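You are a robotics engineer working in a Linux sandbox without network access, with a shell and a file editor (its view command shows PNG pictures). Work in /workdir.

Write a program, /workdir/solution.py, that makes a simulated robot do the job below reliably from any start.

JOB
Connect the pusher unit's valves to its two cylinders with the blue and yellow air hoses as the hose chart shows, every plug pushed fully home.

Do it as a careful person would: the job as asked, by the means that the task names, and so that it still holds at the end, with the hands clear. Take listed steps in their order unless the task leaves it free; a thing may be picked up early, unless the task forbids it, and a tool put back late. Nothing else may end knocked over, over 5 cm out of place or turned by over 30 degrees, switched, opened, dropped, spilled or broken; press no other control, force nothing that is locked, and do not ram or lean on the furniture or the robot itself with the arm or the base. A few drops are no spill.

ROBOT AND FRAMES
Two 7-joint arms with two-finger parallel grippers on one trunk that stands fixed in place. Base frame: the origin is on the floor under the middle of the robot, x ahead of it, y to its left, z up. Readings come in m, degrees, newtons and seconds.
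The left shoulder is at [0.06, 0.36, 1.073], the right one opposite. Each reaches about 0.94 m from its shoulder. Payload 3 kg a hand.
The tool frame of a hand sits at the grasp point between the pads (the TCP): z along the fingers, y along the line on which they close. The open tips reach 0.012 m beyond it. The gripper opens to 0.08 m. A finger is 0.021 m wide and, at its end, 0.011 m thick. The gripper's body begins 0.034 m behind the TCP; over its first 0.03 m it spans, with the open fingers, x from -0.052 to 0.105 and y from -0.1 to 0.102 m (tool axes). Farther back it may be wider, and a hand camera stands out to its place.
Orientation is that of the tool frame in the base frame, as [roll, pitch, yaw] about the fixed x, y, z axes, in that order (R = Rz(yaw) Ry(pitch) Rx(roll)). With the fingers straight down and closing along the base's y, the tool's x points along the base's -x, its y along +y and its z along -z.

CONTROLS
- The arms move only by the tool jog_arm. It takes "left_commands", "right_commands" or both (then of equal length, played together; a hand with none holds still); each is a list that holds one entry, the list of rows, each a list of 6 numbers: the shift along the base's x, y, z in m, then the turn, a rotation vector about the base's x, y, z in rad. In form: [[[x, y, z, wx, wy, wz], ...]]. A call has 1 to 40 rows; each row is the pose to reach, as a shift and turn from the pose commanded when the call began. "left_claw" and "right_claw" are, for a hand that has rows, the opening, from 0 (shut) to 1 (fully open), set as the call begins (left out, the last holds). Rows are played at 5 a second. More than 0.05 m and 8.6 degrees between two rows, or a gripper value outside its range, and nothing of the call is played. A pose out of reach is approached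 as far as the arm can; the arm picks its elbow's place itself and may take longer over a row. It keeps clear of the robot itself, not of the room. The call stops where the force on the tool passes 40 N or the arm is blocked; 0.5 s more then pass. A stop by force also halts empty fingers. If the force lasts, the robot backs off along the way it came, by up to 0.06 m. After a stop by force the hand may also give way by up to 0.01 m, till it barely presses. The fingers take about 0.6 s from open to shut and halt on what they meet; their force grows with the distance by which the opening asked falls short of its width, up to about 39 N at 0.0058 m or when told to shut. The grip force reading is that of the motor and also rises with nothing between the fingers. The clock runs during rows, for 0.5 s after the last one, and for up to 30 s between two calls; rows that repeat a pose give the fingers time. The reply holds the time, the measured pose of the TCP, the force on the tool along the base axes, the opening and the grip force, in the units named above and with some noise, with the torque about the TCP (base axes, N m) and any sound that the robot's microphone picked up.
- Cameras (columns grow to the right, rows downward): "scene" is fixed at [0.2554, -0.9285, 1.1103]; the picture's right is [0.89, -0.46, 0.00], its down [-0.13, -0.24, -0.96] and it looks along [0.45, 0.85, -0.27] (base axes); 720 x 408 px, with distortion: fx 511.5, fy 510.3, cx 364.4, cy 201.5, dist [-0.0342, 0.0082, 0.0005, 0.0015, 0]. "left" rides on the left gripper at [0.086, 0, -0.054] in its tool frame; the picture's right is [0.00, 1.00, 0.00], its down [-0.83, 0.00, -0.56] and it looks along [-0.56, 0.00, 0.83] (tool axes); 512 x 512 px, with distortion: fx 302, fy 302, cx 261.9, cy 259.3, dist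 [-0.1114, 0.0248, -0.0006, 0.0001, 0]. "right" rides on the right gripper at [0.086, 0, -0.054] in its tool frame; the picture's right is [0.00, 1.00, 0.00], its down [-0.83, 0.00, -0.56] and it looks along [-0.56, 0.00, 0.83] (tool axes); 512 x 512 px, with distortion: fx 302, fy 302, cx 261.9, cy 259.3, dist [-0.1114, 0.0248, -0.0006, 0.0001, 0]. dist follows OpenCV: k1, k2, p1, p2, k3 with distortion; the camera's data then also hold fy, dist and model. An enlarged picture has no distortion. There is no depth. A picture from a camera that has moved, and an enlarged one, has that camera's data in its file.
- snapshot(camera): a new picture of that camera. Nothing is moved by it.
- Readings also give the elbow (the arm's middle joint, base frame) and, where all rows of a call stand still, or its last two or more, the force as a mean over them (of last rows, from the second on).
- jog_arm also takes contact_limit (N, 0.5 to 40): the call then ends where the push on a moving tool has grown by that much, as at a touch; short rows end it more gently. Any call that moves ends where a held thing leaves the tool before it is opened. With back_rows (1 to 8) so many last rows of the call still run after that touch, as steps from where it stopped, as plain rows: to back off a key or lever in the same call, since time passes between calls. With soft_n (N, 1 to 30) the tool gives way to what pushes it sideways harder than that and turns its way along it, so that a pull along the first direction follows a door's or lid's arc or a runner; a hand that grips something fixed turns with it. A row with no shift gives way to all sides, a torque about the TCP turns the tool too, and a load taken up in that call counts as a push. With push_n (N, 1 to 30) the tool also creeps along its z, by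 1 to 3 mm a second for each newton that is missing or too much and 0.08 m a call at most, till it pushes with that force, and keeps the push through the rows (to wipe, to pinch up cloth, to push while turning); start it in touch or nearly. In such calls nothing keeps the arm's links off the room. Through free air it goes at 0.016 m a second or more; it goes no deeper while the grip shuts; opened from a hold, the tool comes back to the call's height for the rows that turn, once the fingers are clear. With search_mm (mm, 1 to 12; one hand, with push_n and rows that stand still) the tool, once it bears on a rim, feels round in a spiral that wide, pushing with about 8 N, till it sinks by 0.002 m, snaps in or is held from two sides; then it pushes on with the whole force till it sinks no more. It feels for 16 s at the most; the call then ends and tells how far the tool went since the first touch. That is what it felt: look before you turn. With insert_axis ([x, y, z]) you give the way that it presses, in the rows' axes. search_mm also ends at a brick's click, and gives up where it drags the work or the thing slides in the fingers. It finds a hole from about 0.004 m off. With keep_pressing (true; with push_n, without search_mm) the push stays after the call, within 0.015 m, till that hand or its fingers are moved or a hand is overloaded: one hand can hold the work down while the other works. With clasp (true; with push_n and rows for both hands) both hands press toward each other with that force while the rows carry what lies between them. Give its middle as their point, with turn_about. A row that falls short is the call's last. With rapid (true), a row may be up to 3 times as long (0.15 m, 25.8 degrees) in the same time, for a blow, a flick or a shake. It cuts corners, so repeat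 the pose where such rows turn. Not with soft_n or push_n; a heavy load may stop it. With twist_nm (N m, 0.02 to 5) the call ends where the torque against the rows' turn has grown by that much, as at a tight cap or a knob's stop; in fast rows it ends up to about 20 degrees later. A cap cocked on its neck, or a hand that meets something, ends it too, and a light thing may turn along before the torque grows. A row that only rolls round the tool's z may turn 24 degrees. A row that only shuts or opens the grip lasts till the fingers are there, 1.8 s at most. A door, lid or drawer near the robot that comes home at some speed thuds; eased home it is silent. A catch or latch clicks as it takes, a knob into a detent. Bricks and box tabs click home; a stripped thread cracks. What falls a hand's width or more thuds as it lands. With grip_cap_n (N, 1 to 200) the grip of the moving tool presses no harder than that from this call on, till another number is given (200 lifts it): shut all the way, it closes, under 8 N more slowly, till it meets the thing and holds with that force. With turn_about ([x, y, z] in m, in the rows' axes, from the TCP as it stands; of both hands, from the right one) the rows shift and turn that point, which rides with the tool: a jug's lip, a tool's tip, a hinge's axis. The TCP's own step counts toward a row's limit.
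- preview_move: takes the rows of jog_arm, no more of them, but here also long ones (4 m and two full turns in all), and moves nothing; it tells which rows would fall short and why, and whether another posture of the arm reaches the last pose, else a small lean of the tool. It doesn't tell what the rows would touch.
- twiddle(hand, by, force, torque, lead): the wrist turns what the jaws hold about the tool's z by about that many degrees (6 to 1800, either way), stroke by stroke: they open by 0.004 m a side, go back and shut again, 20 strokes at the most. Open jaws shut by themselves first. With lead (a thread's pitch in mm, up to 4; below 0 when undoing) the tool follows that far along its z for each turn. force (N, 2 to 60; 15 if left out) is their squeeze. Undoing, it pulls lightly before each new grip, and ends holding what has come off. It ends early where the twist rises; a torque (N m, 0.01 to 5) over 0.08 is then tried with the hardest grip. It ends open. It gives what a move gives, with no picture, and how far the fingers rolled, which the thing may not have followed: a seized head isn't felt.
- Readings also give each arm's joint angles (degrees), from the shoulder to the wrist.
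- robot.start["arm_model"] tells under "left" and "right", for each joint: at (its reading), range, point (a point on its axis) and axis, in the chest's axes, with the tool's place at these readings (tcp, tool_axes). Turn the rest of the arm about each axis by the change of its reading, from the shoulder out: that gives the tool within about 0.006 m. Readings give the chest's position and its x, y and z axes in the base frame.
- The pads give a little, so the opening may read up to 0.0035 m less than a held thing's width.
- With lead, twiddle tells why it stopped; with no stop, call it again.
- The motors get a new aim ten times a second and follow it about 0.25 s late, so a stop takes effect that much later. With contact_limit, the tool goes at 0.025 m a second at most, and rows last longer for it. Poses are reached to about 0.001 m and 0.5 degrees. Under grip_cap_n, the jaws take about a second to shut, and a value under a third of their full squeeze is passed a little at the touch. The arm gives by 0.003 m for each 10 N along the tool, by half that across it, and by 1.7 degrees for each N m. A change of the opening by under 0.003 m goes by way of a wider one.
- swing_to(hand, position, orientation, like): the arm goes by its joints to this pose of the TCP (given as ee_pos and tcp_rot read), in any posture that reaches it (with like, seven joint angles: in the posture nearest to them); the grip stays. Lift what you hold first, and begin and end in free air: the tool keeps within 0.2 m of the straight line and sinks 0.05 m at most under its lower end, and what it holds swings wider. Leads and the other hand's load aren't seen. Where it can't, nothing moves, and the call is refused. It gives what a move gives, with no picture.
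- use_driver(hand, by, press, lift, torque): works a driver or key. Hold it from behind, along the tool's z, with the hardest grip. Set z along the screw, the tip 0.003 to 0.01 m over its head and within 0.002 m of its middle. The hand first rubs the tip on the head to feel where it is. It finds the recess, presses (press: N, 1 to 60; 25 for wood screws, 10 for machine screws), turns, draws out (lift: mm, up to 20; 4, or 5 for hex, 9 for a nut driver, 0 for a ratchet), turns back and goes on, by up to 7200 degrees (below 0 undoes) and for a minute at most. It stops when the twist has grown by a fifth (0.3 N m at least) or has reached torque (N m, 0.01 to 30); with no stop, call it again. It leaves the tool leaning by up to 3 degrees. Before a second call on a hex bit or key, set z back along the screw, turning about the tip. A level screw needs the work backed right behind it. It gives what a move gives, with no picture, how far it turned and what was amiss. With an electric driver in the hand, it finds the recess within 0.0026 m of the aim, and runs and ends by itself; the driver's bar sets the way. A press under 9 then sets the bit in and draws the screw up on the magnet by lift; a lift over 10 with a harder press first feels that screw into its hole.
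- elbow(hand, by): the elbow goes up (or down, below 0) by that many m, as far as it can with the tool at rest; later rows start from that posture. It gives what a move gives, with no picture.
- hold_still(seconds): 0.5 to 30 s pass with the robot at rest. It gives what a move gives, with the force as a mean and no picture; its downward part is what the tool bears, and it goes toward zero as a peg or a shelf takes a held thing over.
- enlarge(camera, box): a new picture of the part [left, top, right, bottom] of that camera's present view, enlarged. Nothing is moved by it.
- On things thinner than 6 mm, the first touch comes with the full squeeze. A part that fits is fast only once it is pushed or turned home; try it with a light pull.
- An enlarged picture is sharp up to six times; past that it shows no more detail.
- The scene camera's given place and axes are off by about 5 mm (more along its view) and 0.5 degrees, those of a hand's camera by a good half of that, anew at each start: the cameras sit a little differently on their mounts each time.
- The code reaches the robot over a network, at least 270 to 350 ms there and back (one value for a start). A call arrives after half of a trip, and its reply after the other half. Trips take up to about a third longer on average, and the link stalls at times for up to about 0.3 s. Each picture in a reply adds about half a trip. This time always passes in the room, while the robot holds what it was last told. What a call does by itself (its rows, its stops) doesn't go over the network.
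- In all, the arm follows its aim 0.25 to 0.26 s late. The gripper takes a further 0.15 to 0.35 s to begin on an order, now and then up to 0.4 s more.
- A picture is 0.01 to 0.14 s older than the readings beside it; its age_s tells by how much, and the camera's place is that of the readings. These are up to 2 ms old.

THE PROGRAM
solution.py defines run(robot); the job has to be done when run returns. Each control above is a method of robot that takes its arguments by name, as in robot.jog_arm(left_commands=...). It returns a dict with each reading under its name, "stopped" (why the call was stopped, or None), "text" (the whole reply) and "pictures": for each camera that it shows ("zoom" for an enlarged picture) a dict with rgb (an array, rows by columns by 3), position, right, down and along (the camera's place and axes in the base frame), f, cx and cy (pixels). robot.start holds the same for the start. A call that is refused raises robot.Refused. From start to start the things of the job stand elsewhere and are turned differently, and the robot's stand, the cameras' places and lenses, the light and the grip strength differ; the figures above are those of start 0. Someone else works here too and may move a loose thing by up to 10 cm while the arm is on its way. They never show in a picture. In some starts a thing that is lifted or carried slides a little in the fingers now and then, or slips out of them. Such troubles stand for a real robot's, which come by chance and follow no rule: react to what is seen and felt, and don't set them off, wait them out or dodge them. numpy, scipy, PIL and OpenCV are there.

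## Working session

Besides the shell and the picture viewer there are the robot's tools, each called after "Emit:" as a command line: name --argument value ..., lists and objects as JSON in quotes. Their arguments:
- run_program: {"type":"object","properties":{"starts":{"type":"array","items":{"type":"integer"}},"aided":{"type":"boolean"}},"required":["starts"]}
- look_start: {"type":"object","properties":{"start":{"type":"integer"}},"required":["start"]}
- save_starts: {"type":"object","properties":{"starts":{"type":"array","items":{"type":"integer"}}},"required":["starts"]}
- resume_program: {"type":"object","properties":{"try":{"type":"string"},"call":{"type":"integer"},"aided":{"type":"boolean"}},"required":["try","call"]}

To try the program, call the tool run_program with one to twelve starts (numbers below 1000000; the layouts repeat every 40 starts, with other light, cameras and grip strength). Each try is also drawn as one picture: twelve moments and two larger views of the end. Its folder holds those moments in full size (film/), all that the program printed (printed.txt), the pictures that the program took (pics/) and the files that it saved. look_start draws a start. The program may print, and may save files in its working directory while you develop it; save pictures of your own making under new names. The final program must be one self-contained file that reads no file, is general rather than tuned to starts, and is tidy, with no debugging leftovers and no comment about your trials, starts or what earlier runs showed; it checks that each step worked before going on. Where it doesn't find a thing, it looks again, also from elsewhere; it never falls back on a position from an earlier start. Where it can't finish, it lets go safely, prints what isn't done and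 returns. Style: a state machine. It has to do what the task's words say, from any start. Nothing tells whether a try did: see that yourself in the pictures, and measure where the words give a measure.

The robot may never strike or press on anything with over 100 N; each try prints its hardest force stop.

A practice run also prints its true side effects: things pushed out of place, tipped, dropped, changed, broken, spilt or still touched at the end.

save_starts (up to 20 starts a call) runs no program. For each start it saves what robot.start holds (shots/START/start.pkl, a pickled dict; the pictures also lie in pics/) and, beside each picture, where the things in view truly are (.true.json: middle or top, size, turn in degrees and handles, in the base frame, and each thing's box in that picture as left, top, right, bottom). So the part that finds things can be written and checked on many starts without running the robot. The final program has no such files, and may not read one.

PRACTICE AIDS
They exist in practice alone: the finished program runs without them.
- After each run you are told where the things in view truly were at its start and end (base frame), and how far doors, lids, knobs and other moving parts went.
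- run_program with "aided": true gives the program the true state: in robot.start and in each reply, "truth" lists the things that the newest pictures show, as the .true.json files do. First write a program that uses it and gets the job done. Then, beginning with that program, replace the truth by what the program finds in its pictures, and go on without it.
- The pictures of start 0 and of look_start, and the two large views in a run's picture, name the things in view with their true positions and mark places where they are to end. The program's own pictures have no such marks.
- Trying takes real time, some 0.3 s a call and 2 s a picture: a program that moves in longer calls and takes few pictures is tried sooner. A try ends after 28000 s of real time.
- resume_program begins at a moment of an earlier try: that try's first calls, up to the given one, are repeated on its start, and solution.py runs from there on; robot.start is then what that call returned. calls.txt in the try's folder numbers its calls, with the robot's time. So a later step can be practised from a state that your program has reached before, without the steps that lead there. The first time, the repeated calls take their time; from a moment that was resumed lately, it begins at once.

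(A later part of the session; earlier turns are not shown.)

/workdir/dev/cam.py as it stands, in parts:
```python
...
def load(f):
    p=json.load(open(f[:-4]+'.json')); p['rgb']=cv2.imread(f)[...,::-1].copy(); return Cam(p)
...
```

```bash
cd /workdir && cat src/b2_hoses.py; cat dev/hook.py; cat dev/build.sh dev/mk.sh dev/ed.py
```

```text
# ---------------------------------------------------------------- finding plugs

@dataclass
class Plug:
    """front is the middle of the barrel's front face; heading and pitch (degrees) point to the stem's tip."""
    colour: int
    front: np.ndarray
    heading: float
    pitch: float = 0.0
    quality: float = 0.0
    port: str = None

    @property
    def frame(self):
        return Frame(self.front, turn("z", self.heading) @ turn("y", -self.pitch))

    def along(self, distance):
        return self.front + np.multiply.outer(distance, direction(self.heading, self.pitch))

    def moved(self, motion):
        axis = motion.R @ direction(self.heading, self.pitch)
        return Plug(self.colour, motion.outer(self.front), np.degrees(np.arctan2(axis[1], axis[0])),
                    np.degrees(np.arcsin(np.clip(axis[2], -1, 1))), self.quality)


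def barrel_outline(view, plug, count=56):
    """Points on the barrel's outline in this view, in the plug's frame, and the outward normals in the picture."""
    angles = np.linspace(0, 2 * np.pi, 32, endpoint=False)
    rims = np.concatenate([np.c_[np.full(32, -back), radius * np.cos(angles), radius * np.sin(angles)]
                           for back, radius in ((0, BARREL_R), (SHOULDER, BARREL_R), (BARREL, NECK_R))])
    pixels = view.project(plug.frame.outer(rims))
    hull = cv2.convexHull(pixels.astype(np.float32), returnPoints=False).ravel()
    hull = np.r_[hull, hull[0]]
    run = np.r_[0, np.cumsum(np.linalg.norm(np.diff(pixels[hull], axis=0), axis=1))]
    stations = (np.arange(count) + 0.5) / count * run[-1]
    points = np.stack([np.interp(stations, run, rims[hull, k]) for k in range(3)], -1)
    edge = view.project(plug.frame.outer(points))
    tangent = np.roll(edge, -1, 0) - np.roll(edge, 1, 0)
    normals = tangent[:, ::-1] * [1, -1] / (np.linalg.norm(tangent, axis=1, keepdims=True) + 1e-9)
    return points, normals * np.sign(((edge - edge.mean(0)) * normals).sum())


def outline_contrast(views, plug, places, axes, band):
    """For each trial pose near the plug's: how much more colour lies just inside its outline than just outside."""
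    total, weight = np.zeros(len(places)), 1e-6
    for view in views:
        points, normals = barrel_outline(view, plug)
        seen = sample(view.clear, view.project(plug.frame.outer(points))) > 0.99
        if seen.mean() < 0.5:
            continue
        pixels = view.project(places[:, None] + np.einsum("bij,nj->bni", axes, points[seen]))
        reach = max(band / view.pixel_size(plug.front), 2.0)
        for share in (0.3, 0.65, 1.0):
            offset = share * reach * normals[seen]
            mask = view.masks[plug.colour]
            total += (sample(mask, pixels - offset) - sample(mask, pixels + offset)).sum(1)
            weight += seen.sum()
    return total / weight


def fit_plug(views, plug, spread, band=0.003, rounds=7, trials=160):
    """Moves the plug till its outline fits the views. spread: how far to search along, across and up (m),
    and in heading and pitch (degrees)."""
    rng = np.random.default_rng(0)
    pivot = SHOULDER / 2
    root = np.diag(np.array(spread, float))
    for k in range(rounds):
        noise = rng.standard_normal((trials // 2, 5)) @ root
        steps = np.r_[noise, -noise]
        angles = np.c_[-plug.pitch - steps[:, 4], plug.heading + steps[:, 3]]
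        axes = Rotation.from_euler("yz", angles, degrees=True).as_matrix()
        middles = plug.along(-pivot) + steps[:, :3] @ turn("z", plug.heading).T
        contrast = outline_contrast(views, plug, middles + pivot * axes[:, :, 0], axes, band * 0.87 ** k)
        elite = steps[np.argsort(-contrast)[:trials // 8]]
        step = elite.mean(0)
        root = np.r_[elite - step, 0.7 * step[None].repeat(len(elite), 0)] / np.sqrt(len(elite))
        root = np.linalg.qr(root, mode="r")
        middle = plug.along(-pivot) + turn("z", plug.heading) @ step[:3]
        heading, pitch = wrap(plug.heading + step[3]), plug.pitch + step[4]
        plug = Plug(plug.colour, middle + pivot * direction(heading, pitch), heading, pitch)
    plug.quality = outline_contrast(views, plug, plug.front[None], plug.frame.R[None], band)[0]
    return plug


def fit_held_plug(view, plug):
    """How a plug sits between the fingers, seen from behind: sideways, up and in pitch, by its outline's edges."""
    points, normals = barrel_outline(view, plug, 72)
    rgb = cv2.GaussianBlur(view.rgb.astype(np.float32), (0, 0), 1.0)
    inward = normals / view.pixel_size(plug.front)
    pivot = np.array([-SHOULDER / 2, 0, 0])
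    best = np.zeros(3)
    for scale in (1.0, 0.3):
        steps = best + scale * box_corners(np.linspace(-0.0024, 0.0024, 13), np.linspace(-0.005, 0.005, 31),
                                           np.linspace(-15, 15, 21))
        axes = Rotation.from_euler("y", -steps[:, 2:], degrees=True).as_matrix()
        moved = np.einsum("bij,nj->bni", axes, points - pivot) + pivot + np.c_[0 * steps[:, 0], steps[:, :2]][:, None]
        pixels = view.project(plug.frame.outer(moved))
        inner, outer = (sample(rgb, pixels + side * 0.0004 * scale ** 0.5 * inward) for side in (-1, 1))
        edge = np.linalg.norm(inner - outer, axis=-1) / (np.linalg.norm(inner + outer, axis=-1) / 2 + 30)
        coloured = sample(view.masks[plug.colour], pixels - 0.0012 * inward)
        score = (np.tanh(edge / 0.35) * (0.3 + 0.7 * coloured)).mean(1)
        k = np.argmax(score - 8 * np.abs(steps[:, 1]) - 0.003 * np.abs(steps[:, 2]))
        best = steps[k]
    middle = plug.frame.outer(pivot + [0, *best[:2]])
    pitch = plug.pitch + best[2]
    return Plug(plug.colour, middle - pivot[0] * direction(plug.heading, pitch), plug.heading, pitch, score[k])


class Volume:
    """For each cell of the space over the table and each colour: how badly a hose there would fit the views."""
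    ORIGIN = np.array([-0.32, -0.48, TABLE + TUBE_R])
    CELL = np.array([0.0015, 0.0015, 0.003])
    SHAPE = (232, 640, 30)
    UNSEEN = 0.9

    def __init__(self, views):
        nx, ny, nz = self.SHAPE
        coarse = np.stack(np.meshgrid(np.arange(nx // 4) * 4 + 1.5, np.arange(ny // 4) * 4 + 1.5, [0.0],
                                      indexing="ij"), -1)[:, :, 0]
        total = np.zeros((nz, nx, ny, 3), np.float32)
        for view in views:
            own = [cv2.GaussianBlur(mask, (0, 0), 1.0) for mask in view.masks]
            costs = [-np.log(0.1 + 0.9 * np.maximum(own[c], 0.35 * own[1 - c])) for c in (BLUE, YELLOW)]
            layers = (np.dstack(costs + [np.ones_like(view.clear)]) * view.clear[..., None]).astype(np.float32)
            for z in range(nz):
                pixels = view.project(self.ORIGIN + (coarse + [0, 0, z]) * self.CELL).astype(np.float32)
                total[z] += cv2.remap(layers, cv2.resize(pixels, (ny, nx)), None, cv2.INTER_LINEAR)
        self.cost = [(total[..., c] + 0.15 * self.UNSEEN) / (total[..., 2] + 0.15) for c in (BLUE, YELLOW)]

    def at(self, colour, points):
        cells = np.round((points - self.ORIGIN) / self.CELL).astype(int)
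        kept = np.clip(cells, 0, np.array(self.SHAPE) - 1)
        return np.where((cells == kept).all(-1), self.cost[colour][kept[..., 2], kept[..., 0], kept[..., 1]], 2.3)


def plug_template(heading):
    """Weights around a barrel's front, seen from above: colour on the barrel and its tube, none beside and ahead."""
    ticks = np.arange(-30, 31) * Volume.CELL[0]
    x, y = np.meshgrid(ticks, ticks, indexing="ij")
    c, s, _ = direction(heading)
    along, across = x * c + y * s, np.abs(y * c - x * s)
    parts = [(0.45, -0.022, -0.002, 0.003, 0.006), (0.35, -0.028, -0.001, 0, 0.003), (0.2, -0.042, -0.032, 0, 0.002),
             (-0.35, -0.024, 0, 0.0095, 0.0125), (-0.35, 0.004, 0.011, 0, 0.006), (-0.2, -0.041, -0.034, 0.0055, 0.009)]
    template = np.zeros(x.shape, np.float32)
    for weight, back, ahead, inner, outer in parts:
        part = (along > back) & (along < ahead) & (across >= inner) & (across < outer)
        template += weight * part / part.sum()
    return template


def filled_ports(views):
    """The ports from which a barrel is seen to stick out."""
    filled = set()
    for name, (_, colour) in PORTS.items():
        barrel = Plug(colour, port_place(name), 0.0).along(np.linspace(-0.008, -0.026, 5))
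        seen = np.array([sample(view.clear, view.project(barrel)) for view in views])
        coloured = np.array([sample(view.masks[colour], view.project(barrel)) for view in views])
        if np.median((seen * coloured).sum(0) / (seen.sum(0) + 0.15)) > 0.45:
            filled.add(name)
    return filled


def find_plugs(views, volume, bench, colour):
    """Everything that looks like a plug of this colour, in a port or not, the best first."""
    headings, levels = np.arange(0, 360, 12), (1, 3, 6, 9)
    templates = [plug_template(heading) for heading in headings]
    match = np.array([[cv2.filter2D(np.exp(-volume.cost[colour][z]), -1, template) for template in templates]
                      for z in levels]).reshape(-1, *Volume.SHAPE[:2])
    best, which = match.max(0), match.argmax(0)
    peaks = np.argwhere((best >= cv2.dilate(best, np.ones((7, 7)))) & (best > 0.42))
    plugs = [Plug(colour, port_place(name), 0.0, quality=1.0, port=name) for name in PORTS
             if PORTS[name][1] == colour and name in bench.filled]
    guesses = []
    places = Volume.ORIGIN[:2] + Volume.CELL[:2] * peaks
    peaks = peaks[(bench.table_margin(places) > -0.008) | (np.abs(places[:, 1]) < 0.3)]
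    for i, j in sorted(peaks.tolist(), key=lambda cell: -best[cell[0], cell[1]])[:16]:
        level, k = divmod(which[i, j], len(headings))
        guess = Plug(colour, Volume.ORIGIN + Volume.CELL * [i, j, levels[level] + 0.5], wrap(headings[k]))
        if guess.front[0] < 0.012 and all(np.linalg.norm(guess.along(-0.012) - plug.along(-0.012)) > 0.018
                                          for plug in plugs):
            guesses.append(guess)
    fits = [fit_plug(views, guess, (0.002, 0.0012, 0.002, 5, 4), rounds=6, trials=128) for guess in guesses]
    for plug in sorted(fits, key=lambda fit: -fit.quality):
        new = all(np.linalg.norm(plug.along(-0.012) - other.along(-0.012)) > 0.009
                  or abs(wrap(plug.heading - other.heading)) > 60 for other in plugs)
        taken = any(other.port and np.linalg.norm(plug.along(-0.012) - other.along(-0.016)) < 0.014 for other in plugs)
        if new and not taken and plug.quality > 0.2:
            plugs.append(plug)
    return plugs


# ---------------------------------------------------------------- following hoses

# A hose is described by evenly spaced nodes. The first four and the last four lie on the plugs.
NODES, LINK = 35, 0.0122
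PLUG_NODES = np.array([0.0064, -0.0058, -0.018, -BARREL])       # their places ahead of the barrel's front
GRIP_NODES = (2, NODES - 3)


@dataclass
class Hose:
    """path runs along the tube from the first plug; the second plug is None if it was not found."""
    plugs: tuple
    path: np.ndarray
    cost: float
    doubtful: bool = False      # another pairing of the plugs fits the views nearly as well
    burdens: tuple = ()         # for each crossing: the node, the other hose and the chance that it lies on top

    @property
    def colour(self):
        return self.plugs[0].colour

    @property
    def ports(self):
        return tuple(plug and plug.port for plug in self.plugs)

    def reversed(self):
        return Hose(self.plugs[::-1], self.path[::-1], self.cost, self.doubtful)

    def contradicts(self, other):
        """Whether the other hose joins just one of this one's plugs to a different plug."""
        if not all(self.plugs + other.plugs):
            return False
        return sum(np.linalg.norm(p.along(-0.012) - q.along(-0.012)) < 0.009
                   for p in self.plugs for q in other.plugs) == 1

    def nodes(self):
        """Where the far part was not seen, it is taken to run straight on."""
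        first, second = self.plugs
        onward = self.path[-1] - self.path[-2]
        line = np.r_[first.along(PLUG_NODES[3:]), self.path[1:-1],
                     second.along(PLUG_NODES[3:]) if second else [self.path[-1] + 80 * onward]]
        run = np.r_[0, np.cumsum(np.linalg.norm(np.diff(line, axis=0), axis=1))]
        stations = np.linspace(0, run[-1], NODES - 6) if second else LINK * np.arange(NODES - 3)
        tube = np.stack([np.interp(stations, run, line[:, k]) for k in range(3)], -1)
        return np.concatenate([first.along(PLUG_NODES[:3]), tube] + ([second.along(PLUG_NODES[2::-1])] if second else []))


TRACE_STEP = 0.006


def best_per_cell(cells, cost, keep):
    """Indices of the cheapest states in each cell, so many at the most."""
    key = np.round(cells).astype(np.int64) @ (1009 ** np.arange(cells.shape[1]))
    order = np.lexsort((cost, key))
    first = np.r_[True, np.diff(key[order]) != 0]
    rank = np.arange(len(order)) - np.maximum.accumulate(np.where(first, np.arange(len(order)), 0))
    return order[rank < keep]


def follow_tube(volume, plug, others):
    """Beam search along the tube: the best way to each of the other plugs at a hose's length, and the best
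    way with no plug at its end."""
    bends = np.array([(a, b) for a in (-28, -17, -10, -6, -2.5, 0, 2.5, 6, 10, 17, 28) for b in (-6, 0, 6)], float)
    bend_cost = 0.25 * (bends[:, 0] / 12) ** 2 + 0.06 * (bends[:, 1] / 6) ** 2
    shifts = np.array([[0, y, z] for y in (-0.0015, 0, 0.0015) for z in (-0.002, 0, 0.002)])
    paths = plug.frame.outer(shifts + [-BARREL, 0, 0])[:, None]
    angles = np.tile([plug.heading + 180.0, -0.5 * plug.pitch], (len(paths), 1))
    cost = np.zeros(len(paths))
    full = round(TUBE / TRACE_STEP)
    hoses, loose = {}, None
    for n in range(1, full + 4):
        parent = np.repeat(np.arange(len(paths)), len(bends))
        angles = (angles[:, None] + bends).reshape(-1, 2)
        points = paths[parent, -1] + TRACE_STEP * direction(angles[:, 0], angles[:, 1])
        lying = points[:, 2] < Volume.ORIGIN[2]
        points[lying, 2], angles[lying, 1] = Volume.ORIGIN[2], 0.0
        cost = ((cost[:, None] + bend_cost).ravel() + volume.at(plug.colour, points)
                + 2.0 * (points[:, 2] - Volume.ORIGIN[2]))
        kept = np.flatnonzero(cost < cost.min() + 9)
        kept = kept[best_per_cell(np.c_[points / [0.002, 0.002, 0.004], angles / [5, 12]][kept], cost[kept], 1)]
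        kept = kept[best_per_cell(points[kept, :2] / 0.012, cost[kept], 60)]
        kept = kept[np.argsort(cost[kept])[:500]]
        paths, angles, cost = np.concatenate([paths[parent[kept]], points[kept, None]], 1), angles[kept], cost[kept]
        given_up = cost[0] + 0.55 * (full - n) + 14
        if n <= full and (loose is None or given_up < loose.cost):
            loose = Hose((plug, None), paths[0], given_up)
        if cost[0] > 40:
            break
        if n < full - 3:
            continue
        for k, other in enumerate(others):
            gap = np.linalg.norm(paths[:, -1] - other.along(-BARREL), axis=1)
            total = (cost * full / n + (gap / 0.004) ** 2 + (wrap(angles[:, 0] - other.heading) / 25) ** 2
                     + ((n - full) * TRACE_STEP / 0.007) ** 2)
            if k not in hoses or total.min() < hoses[k].cost:
                hoses[k] = Hose((plug, other), paths[total.argmin()], total.min())
    return [hose for hose in hoses.values() if hose.cost < 45] + [loose]


def crossings(views, hose, other):
    """Where the hose crosses the other one, and the chance that it lies underneath."""
    lines = [np.stack([np.interp(np.arange(0, NODES - 1, 0.125), np.arange(NODES), axis) for axis in each.nodes().T], -1)
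             for each in (hose, other)]
    gaps, nearest = cKDTree(lines[1][:, :2]).query(lines[0][:, :2])
    for i in np.flatnonzero((gaps < 0.003) & (gaps <= minimum_filter1d(gaps, 41))):
        pieces = [line[max(at - 8, 0):at + 9] for line, at in zip(lines, (i, nearest[i]))]
        evidence = (lines[1][nearest[i], 2] - lines[0][i, 2]) / 0.004
        if hose.colour != other.colour:
            covered = [np.mean([(sample(view.masks[1 - each.colour] - view.masks[each.colour], view.project(piece))).max()
                                for view in views]) for each, piece in zip((hose, other), pieces)]
            evidence += 3 * (covered[0] - covered[1])
        yield i / 8, other, 0.5 + 0.5 * np.tanh(evidence)


def ways_from(volume, plug, plugs, filled):
    """The hoses that may start at this plug. A finished one can only lead to the partner port."""
    finished = [other for other in plugs if other.port and PARTNER[other.port] in filled]
    if not any(plug is other for other in finished):
        return follow_tube(volume, plug, [other for other in plugs
                                          if not any(other is taken for taken in finished + [plug])])
    partners = [other for other in finished if other.port == PARTNER[plug.port]]
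    *traced, loose = follow_tube(volume, plug, partners)
    return traced or [Hose((plug, partners[0]), loose.path, 45.0, doubtful=True) if partners else loose]


def find_hoses(views, bench):
    """The two hoses of each colour that explain the views best; fewer if they are not to be seen."""
    volume = Volume(views)
    found = []
    for colour in (BLUE, YELLOW):
        plugs = find_plugs(views, volume, bench, colour)[:14]
        options = [hose for plug in plugs for hose in ways_from(volume, plug, plugs, bench.filled)]
        for hose in options:
            hose.cost += sum(25 * max(0.6 - (plug.quality if plug else 0.3), 0) for plug in hose.plugs)
        options = [hose for hose in options if hose.cost < 44 or hose.ports[0]]
        choices = [(hose.cost + 55, [hose]) for hose in options]
        for a, b in combinations(options, 2):
            if all(np.linalg.norm(p.along(-0.012) - q.along(-0.012)) > 0.009
                   for p in a.plugs for q in b.plugs if p and q):
                shared = (cKDTree(a.path).query(b.path)[0] < 0.0035).sum()
                choices.append((a.cost + b.cost + 0.4 * shared, [a, b]))
        choices = [(cost - 100 * sum(bool(port) for hose in hoses for port in hose.ports), hoses)
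                   for cost, hoses in choices]
        best_cost, best = min(choices, key=lambda choice: choice[0], default=(0, []))
        for hose in best:
            hose.doubtful |= any(hose.contradicts(other) for cost, hoses in choices if cost < best_cost + 7
                                 for other in hoses)
        found += [hose.reversed() if hose.ports[1] and not hose.ports[0] else hose for hose in best]
    for hose in found:
        hose.burdens = [crossing for other in found if other is not hose for crossing in crossings(views, hose, other)]
    return found


def still_there(view, hose, node):
    """Whether the view shows the hose's colour along the piece around this node."""
    piece = hose.nodes()[max(node - 4, 1):min(node + 5, NODES - 1)]
    pixels = view.project(piece)
    seen = sample(view.clear, pixels) > 0.5
    slack = 2 * int(0.003 / view.pixel_size(piece.mean(0))) + 1
    colour = sample(cv2.dilate(view.masks[hose.colour], np.ones((slack, slack))), pixels[seen])
    return not seen.any() or np.mean(colour > 0.5) > 0.6


import pickle as _pk, time as _tm
_np=lambda a,d=4: np.round(np.asarray(a,float),d).tolist()
_LOG=[]; _SHORT=[]; _N=[0]
def _say(*a):
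    with open('log.txt','a') as f: print(*a,file=f)
_play=Arm.play
def _play2(self,rows,**o):
    r=_play(self,rows,**o); rp=self.reply; _N[0]+=1
    _say('   play',_N[0],len(rows),'->',_np(rows[-1][:3]),_np(rows[-1][3:],1),'at',_np(self.pose[:3]),_np(self.pose[3:],1),'w',self.width,'F',rp[self.side+'_wrist_force'],o,'t',rp['clock'],(rp['stopped'] or '')[:100],rp.get('heard',''))
    return r
Arm.play=_play2
_view=Arm.view; _VIEWS=[]
def _view2(self,picture,hide_hand=True):
    v=_view(self,picture,hide_hand); _N[0]+=1; _VIEWS.append(dict(K=v.K,dist=v.dist,cam=(v.camera.p,v.camera.R),tool=(v.tool.p,v.tool.R),width=self.width,hide=hide_hand,gains=self.gains)); _say('   view',len(_VIEWS)-1,'call',_N[0]); return v
Arm.view=_view2
_fit=fit_plug
def fit_plug(views,plug,*a,**k):
    r=_fit(views,plug,*a,**k)
    if len(views)==1:
        _say('   fit: d',_np(1000*plug.frame.inner(r.front),1),'tip',_np(1000*(plug.frame.inner(r.along(STEM))-[STEM,0,0]),1),'dh %.1f dp %.1f q %.2f'%(wrap(r.heading-plug.heading),r.pitch-plug.pitch,r.quality))
        _LOG.append(('fit',len(_VIEWS)-1,vars(plug).copy(),vars(r).copy()))
    return r
_fith=fit_held_plug
def fit_held_plug(view,plug):
    r=_fith(view,plug)
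    _say('   held: d',_np(1000*plug.frame.inner(r.front),1),'tip',_np(1000*(plug.frame.inner(r.along(STEM))-[STEM,0,0]),1),'dp %.1f q %.2f'%(r.pitch-plug.pitch,r.quality))
    _LOG.append(('fit',len(_VIEWS)-1,vars(plug).copy(),vars(r).copy()))
    return r
MOST_STEPS=45
def _hd(h): return dict(plugs=[p and vars(p).copy() for p in h.plugs],path=h.path,cost=h.cost,doubtful=h.doubtful,burdens=[(a,c) for a,_,c in h.burdens])
def _run(self):
    state=self.prepare; t0=_tm.time()
    try:
        while state:
            name=state.__name__; _say(name,'(call %d)'%_N[0]); c=_tm.process_time(); nxt=state()
            if name=='calibrate': _say('   unit',_np(self.arm.work.p),_np(self.arm.camera_error.p))
            if name=='survey':
                _say('   hoses',[(h.colour,h.ports,int(h.cost),h.doubtful,all(h.plugs)) for h in self.hoses],'cpu %.1f'%(_tm.process_time()-c))
                _LOG.append(('survey',len(_VIEWS),[_hd(h) for h in self.hoses],set(self.latched)))
                if nxt==self.survey: _SHORT.append('?')
            if name=='plan' and nxt==self.approach:
                s=self.step; _say('   step',s.kind,s.hose.colour,s.hose.ports,s.node,_np(s.grip,3),s.goal is not None and _np(s.goal,3),s.port,'%.2f'%s.worth,'cpu %.1f'%(_tm.process_time()-c))
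                _LOG.append(('step',s.kind+'L'*(s.kind=='connect' and self.hose_is_loose()),[i for i,h in enumerate(self.hoses) if h is s.hose][0],s.node,s.grip.copy(),None if s.port else s.goal,s.port,s.worth))
                _SHORT.append(' '+('tpTP'[(s.node in (2,32))+2*bool(s.hose.ports[0])] if s.kind=='shift' else s.kind if s.kind!='connect' else s.port.replace('pusher ','').replace(' ','')))
            if nxt and nxt.__name__ in('set_back','take_back','withdraw','regrip') : _SHORT.append('[%s>%s]'%(name,nxt.__name__[:4]))
            state=nxt
    finally:
        _pk.dump((_LOG,_VIEWS),open('log.pkl','wb'))
        print(''.join(_SHORT),'| real %.0f'%(_tm.time()-t0))
Job.run=_run

INJECT=False
if INJECT:
    _insp=Job.inspect; _K=[0]
    def _inspect(self):
        nxt=_insp(self)
        if nxt==self.line_up and self.attempts==0:
            k=_K[0]; _K[0]+=1
            dy,dz,dp=[(3,0,0),(0,0,0),(-1.7,0,0),(0,2.8,0),(0,0,6),(0,-1.7,0),(0,0,-6),(-2.5,-2.5,0)][k%8]
            self.held=Plug(self.held.colour,self.held.front,self.held.heading,self.held.pitch).moved(self.arm.frame)
            p=self.held; tip=p.along(STEM)+[0,dy/1000,dz/1000]; p.pitch+=dp; p.front=tip-STEM*direction(p.heading,p.pitch)
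            self.held=p.moved(self.arm.frame.inverse()); _say('   inject',dy,dz,dp)
        return nxt
    _inspect.__name__='inspect'; Job.inspect=_inspect
#!/bin/bash
cd /workdir; cat src/a_head.py src/b_view.py src/b[2-9]*.py src/c_arm.py $(ls src/d*.py 2>/dev/null) > dev/lib.py
#!/bin/bash
cd /workdir; bash dev/build.sh; cat dev/lib.py dev/hook.py > solution.py; python3 -c "import ast;ast.parse(open('solution.py').read())"; python3 -m pyflakes dev/lib.py 2>/dev/null
exit 0
def sub(f,*pairs):
    s=open(f).read()
    for a,b in pairs:
        assert s.count(a)==1,(f,a,s.count(a)); s=s.replace(a,b)
    open(f,'w').write(s)
def between(f,a,b,new):
    s=open(f).read(); i=s.index(a); j=s.index(b,i) if b else len(s); open(f,'w').write(s[:i]+new+s[j:])
```

```bash
cd /workdir && cat dev/sim.py dev/reh.py dev/tails.py dev/logv.py
```

```text
# my own rough model of the bench, for rehearsing the planner offline
import sys,time,pickle,os; sys.path.insert(0,'/workdir/dev')
import numpy as np, mujoco, lib as L
from scipy.spatial.transform import Rotation as Rt
NS=14; SL=L.TUBE/NS; T=L.TABLE
def xml(nh=4,lam=0.11,plug=4.0,mu=0.5,tau=0.02,dt=0.003,roll=0.002,muf=0.7):
    w=0.02; EI=w*9.81*lam**3; k=EI/SL; mp=plug*w*0.043; b=''; eq=''
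    def pg(s,x0): return (f'<geom type="capsule" fromto="{x0+s*0.0075} 0 0 {x0+s*0.0235} 0 0" size="0.007" mass="{mp*0.8}" condim="6" friction="{mu} 0.001 {roll}"/>'
                          f'<geom type="capsule" fromto="{x0+s*0.03} 0 0 {x0+s*0.04} 0 0" size="0.003" mass="{mp*0.2}" contype="2" conaffinity="6"/>')
    for h in range(nh):
        b+=f'<body name="h{h}_0"><freejoint/>'+pg(-1,0)
        for i in range(1,NS+2):
            kk=k*(2 if i in(1,NS+1) else 1)
            b+=f'<body name="h{h}_{i}" pos="{0 if i==1 else SL} 0 0"><joint type="ball" stiffness="{kk}" damping="{kk*tau}" armature="{kk*dt*dt*0.5}"/>'
            b+=pg(1,0) if i==NS+1 else f'<geom type="capsule" fromto="0 0 0 {SL} 0 0" size="0.0025" mass="{w*SL}"/>'
        b+='</body>'*(NS+2)
        eq+=''.join(f'<weld name="p{h}_{e}" body1="world" body2="h{h}_{i}" active="false" solref="0.006 1" solimp="0.999 0.9999 0.001"/>' for e,i in enumerate((0,NS+1)))
        eq+=''.join(f'<weld name="g{h}_{i}" body1="hand" body2="h{h}_{i}" active="false" solref="0.006 1" solimp="0.999 0.9999 0.001"/>' for i in range(NS+2))
    fing=''.join(f'<body name="f{s}" gravcomp="1" pos="0 0 1"><freejoint/><geom type="box" size="0.0105 0.0055 0.025" mass="50" friction="{muf}" priority="1" contype="4" conaffinity="0"/></body>' for s in (0,1))
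    return f'''<mujoco><option timestep="{dt}" integrator="implicitfast" iterations="12" ls_iterations="8" tolerance="1e-6" jacobian="sparse"/>
<default><geom friction="{mu}" solref="0.007 1" solimp="0.95 0.99 0.001" contype="3" conaffinity="7"/></default>
<worldbody><geom type="box" pos="0.146 0 {T-0.02}" size="0.4 0.8 0.02" conaffinity="3"/><geom type="plane" pos="0 0 -0.5" size="2 2 1"/>
<geom type="box" pos="0.062 0 0" size="0.06 0.275 0.04" contype="1" conaffinity="1"/><geom type="box" pos="-0.03 0.50 {T}" size="0.11 0.11 0.012"/>
<body name="hand" mocap="true"/>{fing}{b}</worldbody><equality>{eq}</equality></mujoco>'''
def q_(R): return np.roll(Rt.from_matrix(R).as_quat(),1)
class Sim:
    def __init__(s,**k):
        s.m=mujoco.MjModel.from_xml_string(xml(**k)); s.d=mujoco.MjData(s.m)
        s.B=np.array([[s.m.body(f'h{h}_{i}').id for i in range(NS+2)] for h in range(k.get('nh',4))]); s.speed=0.2; s.film=None
    def set(s,nodes,ports):
        m,d=s.m,s.d; mujoco.mj_resetData(m,d); s.ports=[list(p) for p in ports]; s.held=None
        for h,n in enumerate(nodes):
            n=np.array(n,float); n[:,2]=np.maximum(n[:,2],T+0.0025); n[[0,1,2,3,-4,-3,-2,-1],2]=np.maximum(n[[0,1,2,3,-4,-3,-2,-1],2],T+0.007)
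            p=n[3:-3:2]; dirs=np.r_[[n[3]-n[0]],np.diff(p,axis=0),[n[-1]-n[-4]]]; dirs/=np.linalg.norm(dirs,axis=1,keepdims=True)
            hd=np.degrees(np.arctan2(dirs[0,1],dirs[0,0])); R=L.turn('z',hd)@L.turn('y',-np.degrees(np.arcsin(dirs[0,2])))
            a=m.jnt_qposadr[m.body_jntadr[s.B[h,0]]]; d.qpos[a:a+3]=p[0]; d.qpos[a+3:a+7]=q_(R); a+=7
            for v in dirs[1:]:
                l=R.T@v; ax=np.cross([1,0,0],l); r=Rt.from_rotvec(ax/(np.linalg.norm(ax)+1e-12)*np.arccos(np.clip(l[0],-1,1))).as_matrix()
                d.qpos[a:a+4]=q_(r); a+=4; R=R@r
        s.pose=np.array([0,0,0.5,0,0.]); s.gap=0.022; s.place(); mujoco.mj_forward(m,d)
        for h in range(len(s.B)):
            for e in (0,1):
                if s.ports[h][e]: s.seat(h,e,s.ports[h][e])
    def weld(s,name,p,R):
        i=s.m.equality(name).id; s.m.eq_data[i,:3]=0; s.m.eq_data[i,3:6]=p; s.m.eq_data[i,6:10]=q_(R); s.m.eq_data[i,10]=0.05; s.d.eq_active[i]=1; return i
    def seat(s,h,e,port):
        R=s.d.xmat[s.B[h,-e]].reshape(3,3); t=np.array([1. if e else -1,0,0]); ax=np.cross(R[:,0],t)
        s.weld(f'p{h}_{e}',L.port_place(port)-[0.03,0,0],Rt.from_rotvec(ax).as_matrix()@R); s.ports[h][e]=port
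    def place(s,dt=None):
        F=L.hand_frame(s.pose); q=q_(F.R); s.d.mocap_pos[0]=F.p; s.d.mocap_quat[:]=q
        for k,sg in ((0,1),(1,-1)):
            p=F.outer(np.array([0,sg*(s.gap/2+0.0055),-0.013])); s.d.qpos[7*k+3:7*k+7]=q; s.d.qvel[6*k:6*k+6]=0
            if dt: s.d.qvel[6*k:6*k+3]=(p-s.d.qpos[7*k:7*k+3])/dt
            else: s.d.qpos[7*k:7*k+3]=p
    def go(s,pose=None,gap=None,speed=None):
        pose=s.pose if pose is None else np.array(pose,float); gap=s.gap if gap is None else gap; a,g=s.pose.copy(),s.gap; s.place()
        t=max(np.linalg.norm(pose[:3]-a[:3]),abs(pose[3]-a[3])/500,abs(gap-g)*2)/(speed or s.speed); n=int(t/s.m.opt.timestep/2)+1
        for u in np.linspace(0,1,n+1)[1:]:
            s.pose=a+u*(pose-a); s.gap=g+u*(gap-g); s.place(2*s.m.opt.timestep); mujoco.mj_step(s.m,s.d,2)
        s.place()
    def wait(s,t): mujoco.mj_step(s.m,s.d,int(t/s.m.opt.timestep))
    def calm(s):
        for _ in range(60): s.wait(0.015); s.d.qvel[12:]*=0.9
    def nodes(s):
        out=[]
        for h in range(len(s.B)):
            P=s.d.xpos[s.B[h,1:]]; tube=np.stack([np.interp(np.arange(29)/2,np.arange(15),P[:,k]) for k in range(3)],-1)
            a=-s.d.xmat[s.B[h,0]][::3]; b=s.d.xmat[s.B[h,-1]][::3]; o=(L.PLUG_NODES[:3]+0.03)[:,None]
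            out.append(np.r_[P[0]+o*a,tube,P[-1]+o[::-1]*b])
        return np.array(out)
    def take(s,h,node,grip):
        """fingers down at grip, then the hose is held, level if it is a plug"""
        i=0 if node<4 else NS+1 if node>30 else min((node-3)//2+1,NS); s.gap=L.GAP; s.pose=L.at_height(grip,grip[2]+0.02); s.go(L.at_height(grip,grip[2]+0.0008))
        s.go(gap=0.0155 if i in(0,NS+1) else 0.0075); F=L.hand_frame(s.pose); b=s.B[h,i]
        s.held=s.weld(f'g{h}_{i}',F.inner(s.d.xpos[b]),F.R.T@s.d.xmat[b].reshape(3,3)); return i
    def let_go(s):
        if s.held is not None: s.d.eq_active[s.held]=0; s.held=None; s.go(gap=L.GAP); s.wait(0.15)
        s.go(L.at_height(s.pose,s.pose[2]+0.03)); s.pose[2]=0.5; s.place(); s.wait(0.4)
    def step(s,kind,h,node,grip,goal,port,via=()):
        grip=np.array(grip,float)
        if kind=='rake':
            s.gap=0.; s.pose=L.at_height(grip,grip[2]+0.02); s.go(L.at_height(grip,grip[2]+0.0016)); s.go(L.at_height(goal,goal[2]+0.0016),speed=0.12)
            p=s.pose.copy(); p[:2]+=0.008*L.direction(p[3])[:2]; s.go(p)
        elif kind=='shift':
            s.take(h,node,grip); z=T+0.035; s.go(L.at_height(grip,z))
            for v in list(via)+[goal]: s.go(L.at_height(v,z))
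            s.wait(0.1); s.go(L.at_height(goal,goal[2]+0.002))
        else:
            n=s.nodes()[h]; g=L.plug_grip(n[:,:2],node); g[3]=grip[3]+L.wrap(g[3]-grip[3]); g[2]=max(grip[2],g[2]); s.take(h,node,g); z=s.pose[2]-s.nodes()[h,node,2]; y=L.PORTS[port][0]
            s.go(L.at_height(s.pose,0.035))
            for j,v in enumerate(via):
                s.go(v,speed=0.3 if j<4 else 0.15)
                if j in(1,3): s.calm()
            s.go([-L.STANDOFF-L.GRIP_BACK,y,0.035,0,L.TILT])
            s.go([-0.04,y,z,0,L.TILT]); s.go([-L.GRIP_BACK,y,z,0,L.TILT]); s.seat(h,int(node>2),port)
        s.let_go()
# usage: reh.py NAME first last : rehearses the planner on made-up layouts; reh.py NAME show K [first last]
import os; os.environ['OMP_NUM_THREADS']='1'; os.environ['OPENBLAS_NUM_THREADS']='1'
from sim import *
import cv2,glob; cv2.setNumThreads(1)
from io_ import *
_V=[]
def views():
    if not _V:
        for d,rgb in pickle.load(open('dev/views.pkl','rb')):
            v=L.View(dict(rgb=rgb,f=d['K'][0,0],fy=d['K'][1,1],cx=d['K'][0,2],cy=d['K'][1,2],dist=d['dist']),L.Frame(*d['cam']),L.Frame(*d['tool'])); v.hide_hand(d['width']); v.classify(d['gains']); _V.append(v)
    return _V
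_B={}
def bench(uy,filled):
    k=(uy,frozenset(filled))
    if k not in _B: _B.clear(); _B[k]=L.Bench(views(),np.array([0.06-0.7955,-0.36-uy,0.2975]),set(filled))
    return _B[k]
def start(seed):
    rng=np.random.default_rng(seed); S=Sim(lam=rng.uniform(0.085,0.105),plug=rng.uniform(3.5,6),mu=rng.uniform(0.3,0.45)); uy=rng.choice([-0.18,-0.13])
    while True:
        N=[]; order=rng.permutation(4)
        for h in range(4):
            while True:
                hd=np.radians(rng.choice([4,22])*rng.uniform(-1,1)*1.2); bend=rng.choice([0.05,0.05,0.9])*rng.uniform(-1,1)
                a=hd+bend*np.clip(np.linspace(-1.2,1.2,34),-1,1)/2; n=np.r_[[[0,0]],np.cumsum(L.LINK*np.c_[np.sin(a),np.cos(a)],0)]
                n+=[rng.uniform(-0.22,-0.04),rng.uniform(-0.12,0.14)]-n.mean(0)
                if -0.228<n[:,0].min() and n[:,0].max()<-0.012 and all(np.linalg.norm(n[[2,-3]][:,None]-m[:,:2],axis=-1).min()>0.011 and np.linalg.norm(m[[2,-3]][:,None,:2]-n,axis=-1).min()>0.011
                    and (np.linalg.norm(n[:,None]-m[:,:2],axis=-1).min(1)<0.012).sum()<12 for m in N): break
            N.append(np.c_[n,np.full(35,T+0.008+0.007*order[h])])
        S.set(N,[(None,None)]*4); S.wait(0.8); n=S.nodes()
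        if n[...,0].min()>-0.235: return S,uy,rng
def perceive(S,rng):
    N=S.nodes(); H=[]; ix=[]
    for k,n in enumerate(N):
        n=n+rng.normal(0,[0.0003,0.0003,0.0005]); ports=S.ports[k]; c=k//2; seen=(n[:,2]>T-0.004)&(n[:,0]>-0.32)
        def plug(q,port,ok):
            if port: return L.Plug(c,L.port_place(port),0.,port=port)
            if not ok: return None
            d=q[0]-q[3]; h=np.degrees(np.arctan2(d[1],d[0])); p=np.degrees(np.arcsin(d[2]/np.linalg.norm(d))); return L.Plug(c,q[2]+0.018*L.direction(h,p),h,p)
        P=[plug(n,ports[0],seen[:4].all() and n[2,0]>-0.275),plug(n[::-1],ports[1],seen[-4:].all() and n[-3,0]>-0.275)]; flip=False
        if (ports[1] and not ports[0]) or P[0] is None: n=n[::-1]; P=P[::-1]; seen=seen[::-1]; flip=True
        if P[0] is None: continue
        path=np.stack([np.interp(np.arange(3,31.1,0.5),np.arange(35),n[:,j]) for j in range(3)],-1)
        if P[1] is None:
            m=np.flatnonzero(~seen); path=path[:max(2*((m[0] if len(m) else 35)-3),4)]
        H.append(L.Hose(tuple(P),path,0)); ix.append((k,flip))
    for h in H:
        h.burdens=[]
        for o in H:
            if o is h: continue
            ln=[np.stack([np.interp(np.arange(0,34,0.125),np.arange(35),ax) for ax in e.nodes().T],-1) for e in (h,o)]
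            g,ne=L.cKDTree(ln[1][:,:2]).query(ln[0][:,:2])
            for i in np.flatnonzero((g<0.003)&(g<=L.minimum_filter1d(g,41))): h.burdens.append((i/8,o,0.5+0.5*np.tanh((ln[1][ne[i],2]-ln[0][i,2])/0.004+rng.normal(0,0.4))))
    return H,ix
def code(st):
    s=bool(st.hose.ports[0])
    if st.kind=='connect': return ('2' if s else 'L')+('(%.0f)'%-st.worth if st.worth<-1.5 else '')
    if st.kind=='shift': return 'tpTP'[(st.node in (2,32))+2*s]
    return st.kind[0]
def rehearse(seed,most=50):
    S,uy,rng=start(seed); log=''; rec=[]; tid=[]; end='slow'; cpu=0; prng=np.random.default_rng(0); backs=[]
    for it in range(most):
        filled=[p for h in S.ports for p in h if p]; N=S.nodes()
        if len(filled)==8: end='ok'; break
        if (N[:,:,2].max(1)<T-0.01).any(): end='FELL'; break
        H,ix=perceive(S,rng); t=time.process_time(); P=L.Planner(bench(uy,filled),H,backs,tid,prng); st=P.choose(); cpu+=time.process_time()-t
        rec.append((N,[list(p) for p in S.ports],st and (code(st),st.grip,L.port_place(st.port) if st.port else st.goal,st.worth,P.troubles_now.sum())))
        if st is None: log+='!'; continue
        tid=[] if st.kind=='connect' else tid+[st]; log+=code(st); k,flip=ix[[i for i,h in enumerate(H) if h is st.hose][0]]
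        S.step(st.kind,k,34-st.node if flip else st.node,st.grip,st.goal,st.port,L.laying_way(st.grip,st.port,st.lane) if st.port and not st.hose.ports[0] else ())
    rec.append((S.nodes(),S.ports,None))
    return dict(seed=seed,end=end,n=it,log=log,rec=rec,cpu=cpu,uy=uy)
def sketch(r,i,sc=400):
    N,ports,st=r; im=np.full((int(0.33*sc),int(0.86*sc),3),235,np.uint8); px=lambda p:(int((0.42-p[1])*sc),int((0.02-p[0])*sc))
    cv2.rectangle(im,px((0.03,0.29)),px((0,-0.29)),(90,90,90),-1); cv2.line(im,px((-0.254,.45)),px((-0.254,-.45)),(0,0,0))
    segs=sorted(((n[j,2]+n[j+1,2],k,j) for k,n in enumerate(N) for j in range(34)))
    for _,k,j in segs: cv2.line(im,px(N[k,j]),px(N[k,j+1]),[(200,90,0),(255,170,60),(0,170,220),(0,120,170)][k],5 if j in(1,2,31,32) else 2)
    if st:
        cv2.arrowedLine(im,px(st[1]),px(st[2]),(0,0,255),1,tipLength=0.1); cv2.putText(im,f'{i} {st[0]} w{st[3]:.1f} T{st[4]:.1f}',(3,im.shape[0]-4),0,0.4,(0,0,0))
    return im
def job(a):
    r=rehearse(a[1]); pickle.dump(r,open(f'/tmp/reh/{a[0]}_{a[1]}.pkl','wb')); return r['seed'],r['end'],r['n'],r['log'],r['cpu']
if __name__=='__main__':
    os.makedirs('/tmp/reh',exist_ok=True); name=sys.argv[1]
    if sys.argv[2]=='show':
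        ims=[]
        for spec in sys.argv[3:]:
            k,a,b=(list(map(int,spec.split(':')))+[0,99])[:3] if ':' in spec else (int(spec),0,99)
            r=pickle.load(open(f'/tmp/reh/{name}_{k}.pkl','rb')); ims+=[sketch(e,i) for i,e in enumerate(r['rec']) if a<=i<=b]
            while len(ims)%5: ims.append(ims[-1]*0)
        montage(ims,5,'dev/m.png')
    else:
        import multiprocessing as mp; t=time.time(); R=[]
        with mp.Pool(2) as p:
            for r in p.imap(job,[(name,s) for s in range(int(sys.argv[2]),int(sys.argv[3]))]):
                R.append(r)
                if r[1]!='ok' or r[2]>int(os.environ.get('LONG',0)): print(*r[:4],flush=True)
        n=np.array([r[2] for r in R if r[1]=='ok']); print(name,'ok',len(n),'of',len(R),'fell',sum(r[1]=='FELL' for r in R),'steps 50/90/max',np.percentile(n,[50,90,100]),'mean %.1f'%n.mean(),'plan cpu/step %.1f'%(sum(r[4] for r in R)/sum(r[2] for r in R)),'t %.0f'%(time.time()-t))
# usage: tails.py RUNS : where the tails ended after laying
import sys,re,glob,numpy as np; sys.path.insert(0,'/workdir/dev')
import lib as L, pickle
D=[]
for run in sys.argv[1:]:
    LOG,VS=pickle.load(open(run+'/log.pkl','rb')); txt=open(run+'/log.txt').read()
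    blocks=txt.split('\nplan (')[1:]; blocks=[b for b in blocks if '   step ' in b]; k=-1; pend=None
    for e in LOG:
        if e[0]=='step':
            k+=1; pend=None
            if e[1].endswith('L') and 'lay_out' in blocks[k] and 'take_back' not in blocks[k]:
                m=re.findall(r'-> \[(-?[\d.]+), (-?[\d.]+), 0.04\]',blocks[k]); 
                if m: pend=(e[6],float(m[0][0])-(0.015 if '020_' in run else 0.028),re.findall(r'held:.*dp (\S+)',blocks[k])+[np.round(e[4][[0,1,3]],2).tolist()])
        if e[0]=='survey' and pend:
            for h in e[2]:
                P=h['plugs']
                if P[0]['port']==pend[0] and P[1] and not P[1]['port']:
                    p=L.Plug(**P[1]); g=p.along(-0.018); s=np.sign(L.PORTS[pend[0]][0]); m=L.laid(pend[0],pend[1])
                    D.append((pend[1],g[0]-pend[1],s*(g[1]-L.PORTS[pend[0]][0]),s*p.heading))
                    print(run[-11:],pend[0],'lane %.2f x %.3f dx %.3f dy %.3f z %.3f head %.0f (model %.0f)'%(pend[1],g[0],g[0]-pend[1],s*(g[1]-L.PORTS[pend[0]][0]),g[2]-L.TABLE,s*p.heading,s*L.plug_grip(m,32)[3]),'pitch',pend[2]) if '-q' not in sys.argv else 0
            pend=None
D=np.array(D); print(len(D),'mean',D.mean(0).round(3),'std',D.std(0).round(3))
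# usage: logv.py RUN [first last] : one tile for each planned step
import sys,glob,pickle,json; sys.path.insert(0,'/workdir/dev')
import lib as L, numpy as np, cv2
from io_ import *
def load(run):
    LOG,VS=pickle.load(open(run+'/log.pkl','rb'))
    fs=[f for f in glob.glob(run+'/pics/*.png') if not os.path.basename(f).startswith('000')]
    fs.sort(key=lambda f:int(os.path.basename(f).split('_')[0]))
    def view(i):
        d=VS[i]; p=dict(rgb=cv2.imread(fs[i])[...,::-1].copy(),f=d['K'][0,0],fy=d['K'][1,1],cx=d['K'][0,2],cy=d['K'][1,2],dist=d['dist'])
        v=L.View(p,L.Frame(*d['cam']),L.Frame(*d['tool']))
        if d['hide']: v.hide_hand(d['width'])
        v.classify(d['gains']); return v
    return LOG,view,fs
def hoses(ds): return [L.Hose(tuple(p and L.Plug(**p) for p in d['plugs']),d['path'],d['cost'],d['doubtful']) for d in ds]
if __name__=='__main__':
    run=sys.argv[1]; a,b=(int(sys.argv[2]),int(sys.argv[3])) if len(sys.argv)>3 else (0,99)
    LOG,view,fs=load(run); ims=[]; n=0; last=None; res=0.0018
    def tile(e,st):
        V=[view(i) for i in range(e[1]-4,e[1])]; V.sort(key=lambda v:v.camera.p[1]); H=hoses(e[2])
        im,px=draw(L,V,H,x=(0.03,-0.30),y=(0.42,-0.42),res=res)
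        t=f'{n} '+' '.join('%.0f%s'%(h.cost,'?' if h.doubtful else '') for h in H)
        if st:
            g=st[4]; e2=st[5] if st[5] is not None else L.port_place(st[6]); cv2.arrowedLine(im,px(g),px(e2),(0,255,0),2,tipLength=0.08)
            t+=f' | {st[1]} {g[3]:.0f}>{(st[5][3] if st[5] is not None else 0):.0f} w{st[7]:.1f}'
        cv2.putText(im,t,(3,im.shape[0]-5),0,0.42,(0,0,255),1,cv2.LINE_AA); return im
    for e in LOG:
        if e[0]=='survey': last=e
        if e[0]=='step':
            if a<=n<=b: ims.append(tile(last,e))
            n+=1
    if n<=b: ims.append(tile(last,None))
    montage(ims,4,'/workdir/dev/m.png')
```

```bash
cd /workdir && ls shots | tr '\n' ' '; ls shots/34 shots/34/pics; python3 -c "
import json,glob
f=glob.glob('shots/34/pics/*scene*.true.json')[0]
d=json.load(open(f)); print(json.dumps(d)[:3000])"; ls runs | tail -30 | tr '\n' ' '
```

```text
0 1 10 11 12 13 14 15 16 17 18 19 2 20 21 22 23 24 25 26 27 28 29 3 30 31 32 33 34 35 36 37 38 39 4 5 6 7 8 9 shots/34:
pics
start.pkl

shots/34/pics:
000_left.json
000_left.png
000_left.true.json
000_right.json
000_right.png
000_right.true.json
000_scene.json
000_scene.png
000_scene.true.json
{"time_s": 0.0, "things": [{"name": "blue air hose", "centre": [0.704, -0.267, 0.743], "corners": [[0.746, -0.1, 0.747], [0.665, -0.434, 0.747], [0.665, -0.434, 0.747], [0.746, -0.1, 0.747]], "top_z": 0.747, "box": [310, 221, 410, 278]}, {"name": "blue hose plug", "centre": [0.75, -0.081, 0.747], "size": [0.014, 0.014, 0.044], "yaw": 166.0, "tilt": 90, "foot_top_z": [0.739, 0.755], "box": [289, 273, 310, 287]}, {"name": "blue hose plug", "centre": [0.66, -0.454, 0.747], "size": [0.014, 0.014, 0.044], "yaw": -14.0, "tilt": 90, "foot_top_z": [0.739, 0.755], "box": [406, 215, 419, 224]}, {"name": "yellow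 air hose", "centre": [0.597, -0.148, 0.743], "corners": [[0.619, 0.022, 0.747], [0.577, -0.319, 0.747], [0.577, -0.319, 0.747], [0.619, 0.022, 0.747]], "top_z": 0.747, "box": [360, 242, 441, 324]}, {"name": "yellow hose plug", "centre": [0.621, 0.042, 0.747], "size": [0.014, 0.014, 0.044], "yaw": 173.0, "tilt": 90, "foot_top_z": [0.739, 0.755], "box": [342, 321, 362, 342]}, {"name": "yellow hose plug", "centre": [0.575, -0.339, 0.747], "size": [0.014, 0.014, 0.044], "yaw": -7.0, "tilt": 90, "foot_top_z": [0.739, 0.755], "box": [437, 235, 448, 246]}, {"name": "blue air hose", "centre": [0.675, -0.135, 0.743], "corners": [[0.683, 0.037, 0.747], [0.669, -0.307, 0.747], [0.669, -0.307, 0.747], [0.683, 0.037, 0.747]], "top_z": 0.747, "box": [310, 240, 391, 322]}, {"name": "blue hose plug", "centre": [0.684, 0.057, 0.747], "size": [0.014, 0.014, 0.044], "yaw": 178.0, "tilt": 90, "foot_top_z": [0.739, 0.755], "box": [291, 318, 312, 339]}, {"name": "blue hose plug", "centre": [0.668, -0.326, 0.747], "size": [0.014, 0.014, 0.044], "yaw": -2.0, "tilt": 90, "foot_top_z": [0.739, 0.755], "box": [387, 232, 398, 243]}, {"name": "yellow air hose", "centre": [0.771, -0.126, 0.743], "corners": [[0.773, 0.046, 0.747], [0.773, 0.046, 0.747], [0.771, -0.298, 0.747], [0.771, -0.298, 0.747]], "top_z": 0.747, "box": [247, 236, 339, 316]}, {"name": "yellow hose plug", "centre": [0.773, 0.066, 0.747], "size": [0.014, 0.014, 0.044], "yaw": 180.0, "tilt": 90, "foot_top_z": [0.739, 0.755], "box": [225, 311, 248, 331]}, {"name": "yellow hose plug", "centre": [0.771, -0.318, 0.747], "size": [0.014, 0.014, 0.044], "yaw": 0.0, "tilt": 90, "foot_top_z": [0.739, 0.755], "box": [335, 229, 347, 239]}, {"name": "guide pillar", "centre": [0.7, 0.225, 0.784], "size": [0.022, 0.022, 0.076], "yaw": 0.0, "tilt":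 0, "foot_top_z": [0.746, 0.822], "box": [201, 335, 225, 394]}, {"name": "guide pillar", "centre": [0.75, 0.225, 0.784], "size": [0.022, 0.022, 0.076], "yaw": 0.0, "tilt": 0, "foot_top_z": [0.746, 0.822], "box": [159, 328, 183, 385]}, {"name": "guide pillar", "centre": [0.8, 0.225, 0.784], "size": [0.022, 0.022, 0.076], "yaw": 0.0, "tilt": 0, "foot_top_z": [0.746, 0.822], "box": [119, 320, 143, 375]}, {"name": "thick guide pillar", "centre": [0.85, 0.225, 0.784], "size": [0.026, 0.026, 0.076], "yaw": 0.0, "tilt": 0, "foot_top_z": [0.746, 0.822], "box": [79, 311, 108, 368]}]}
015_start9 016_start18 016_start20 016_start22 016_start23 016_start24 016_start25 016_start26 016_start27 016_start28 016_start29 017_start7 018_start7 019_start0 019_start26 020_start30 020_start31 020_start32 020_start33 021_start24 021_start30 021_start31 021_start34 021_start35 021_start37 021_start38 021_start39 022_start34 023_start24 023_start34 
```

```bash
cd /workdir && OMP_NUM_THREADS=1 python3 dev/logv.py runs/021_start34 0 11
```

```text
(no output)
```

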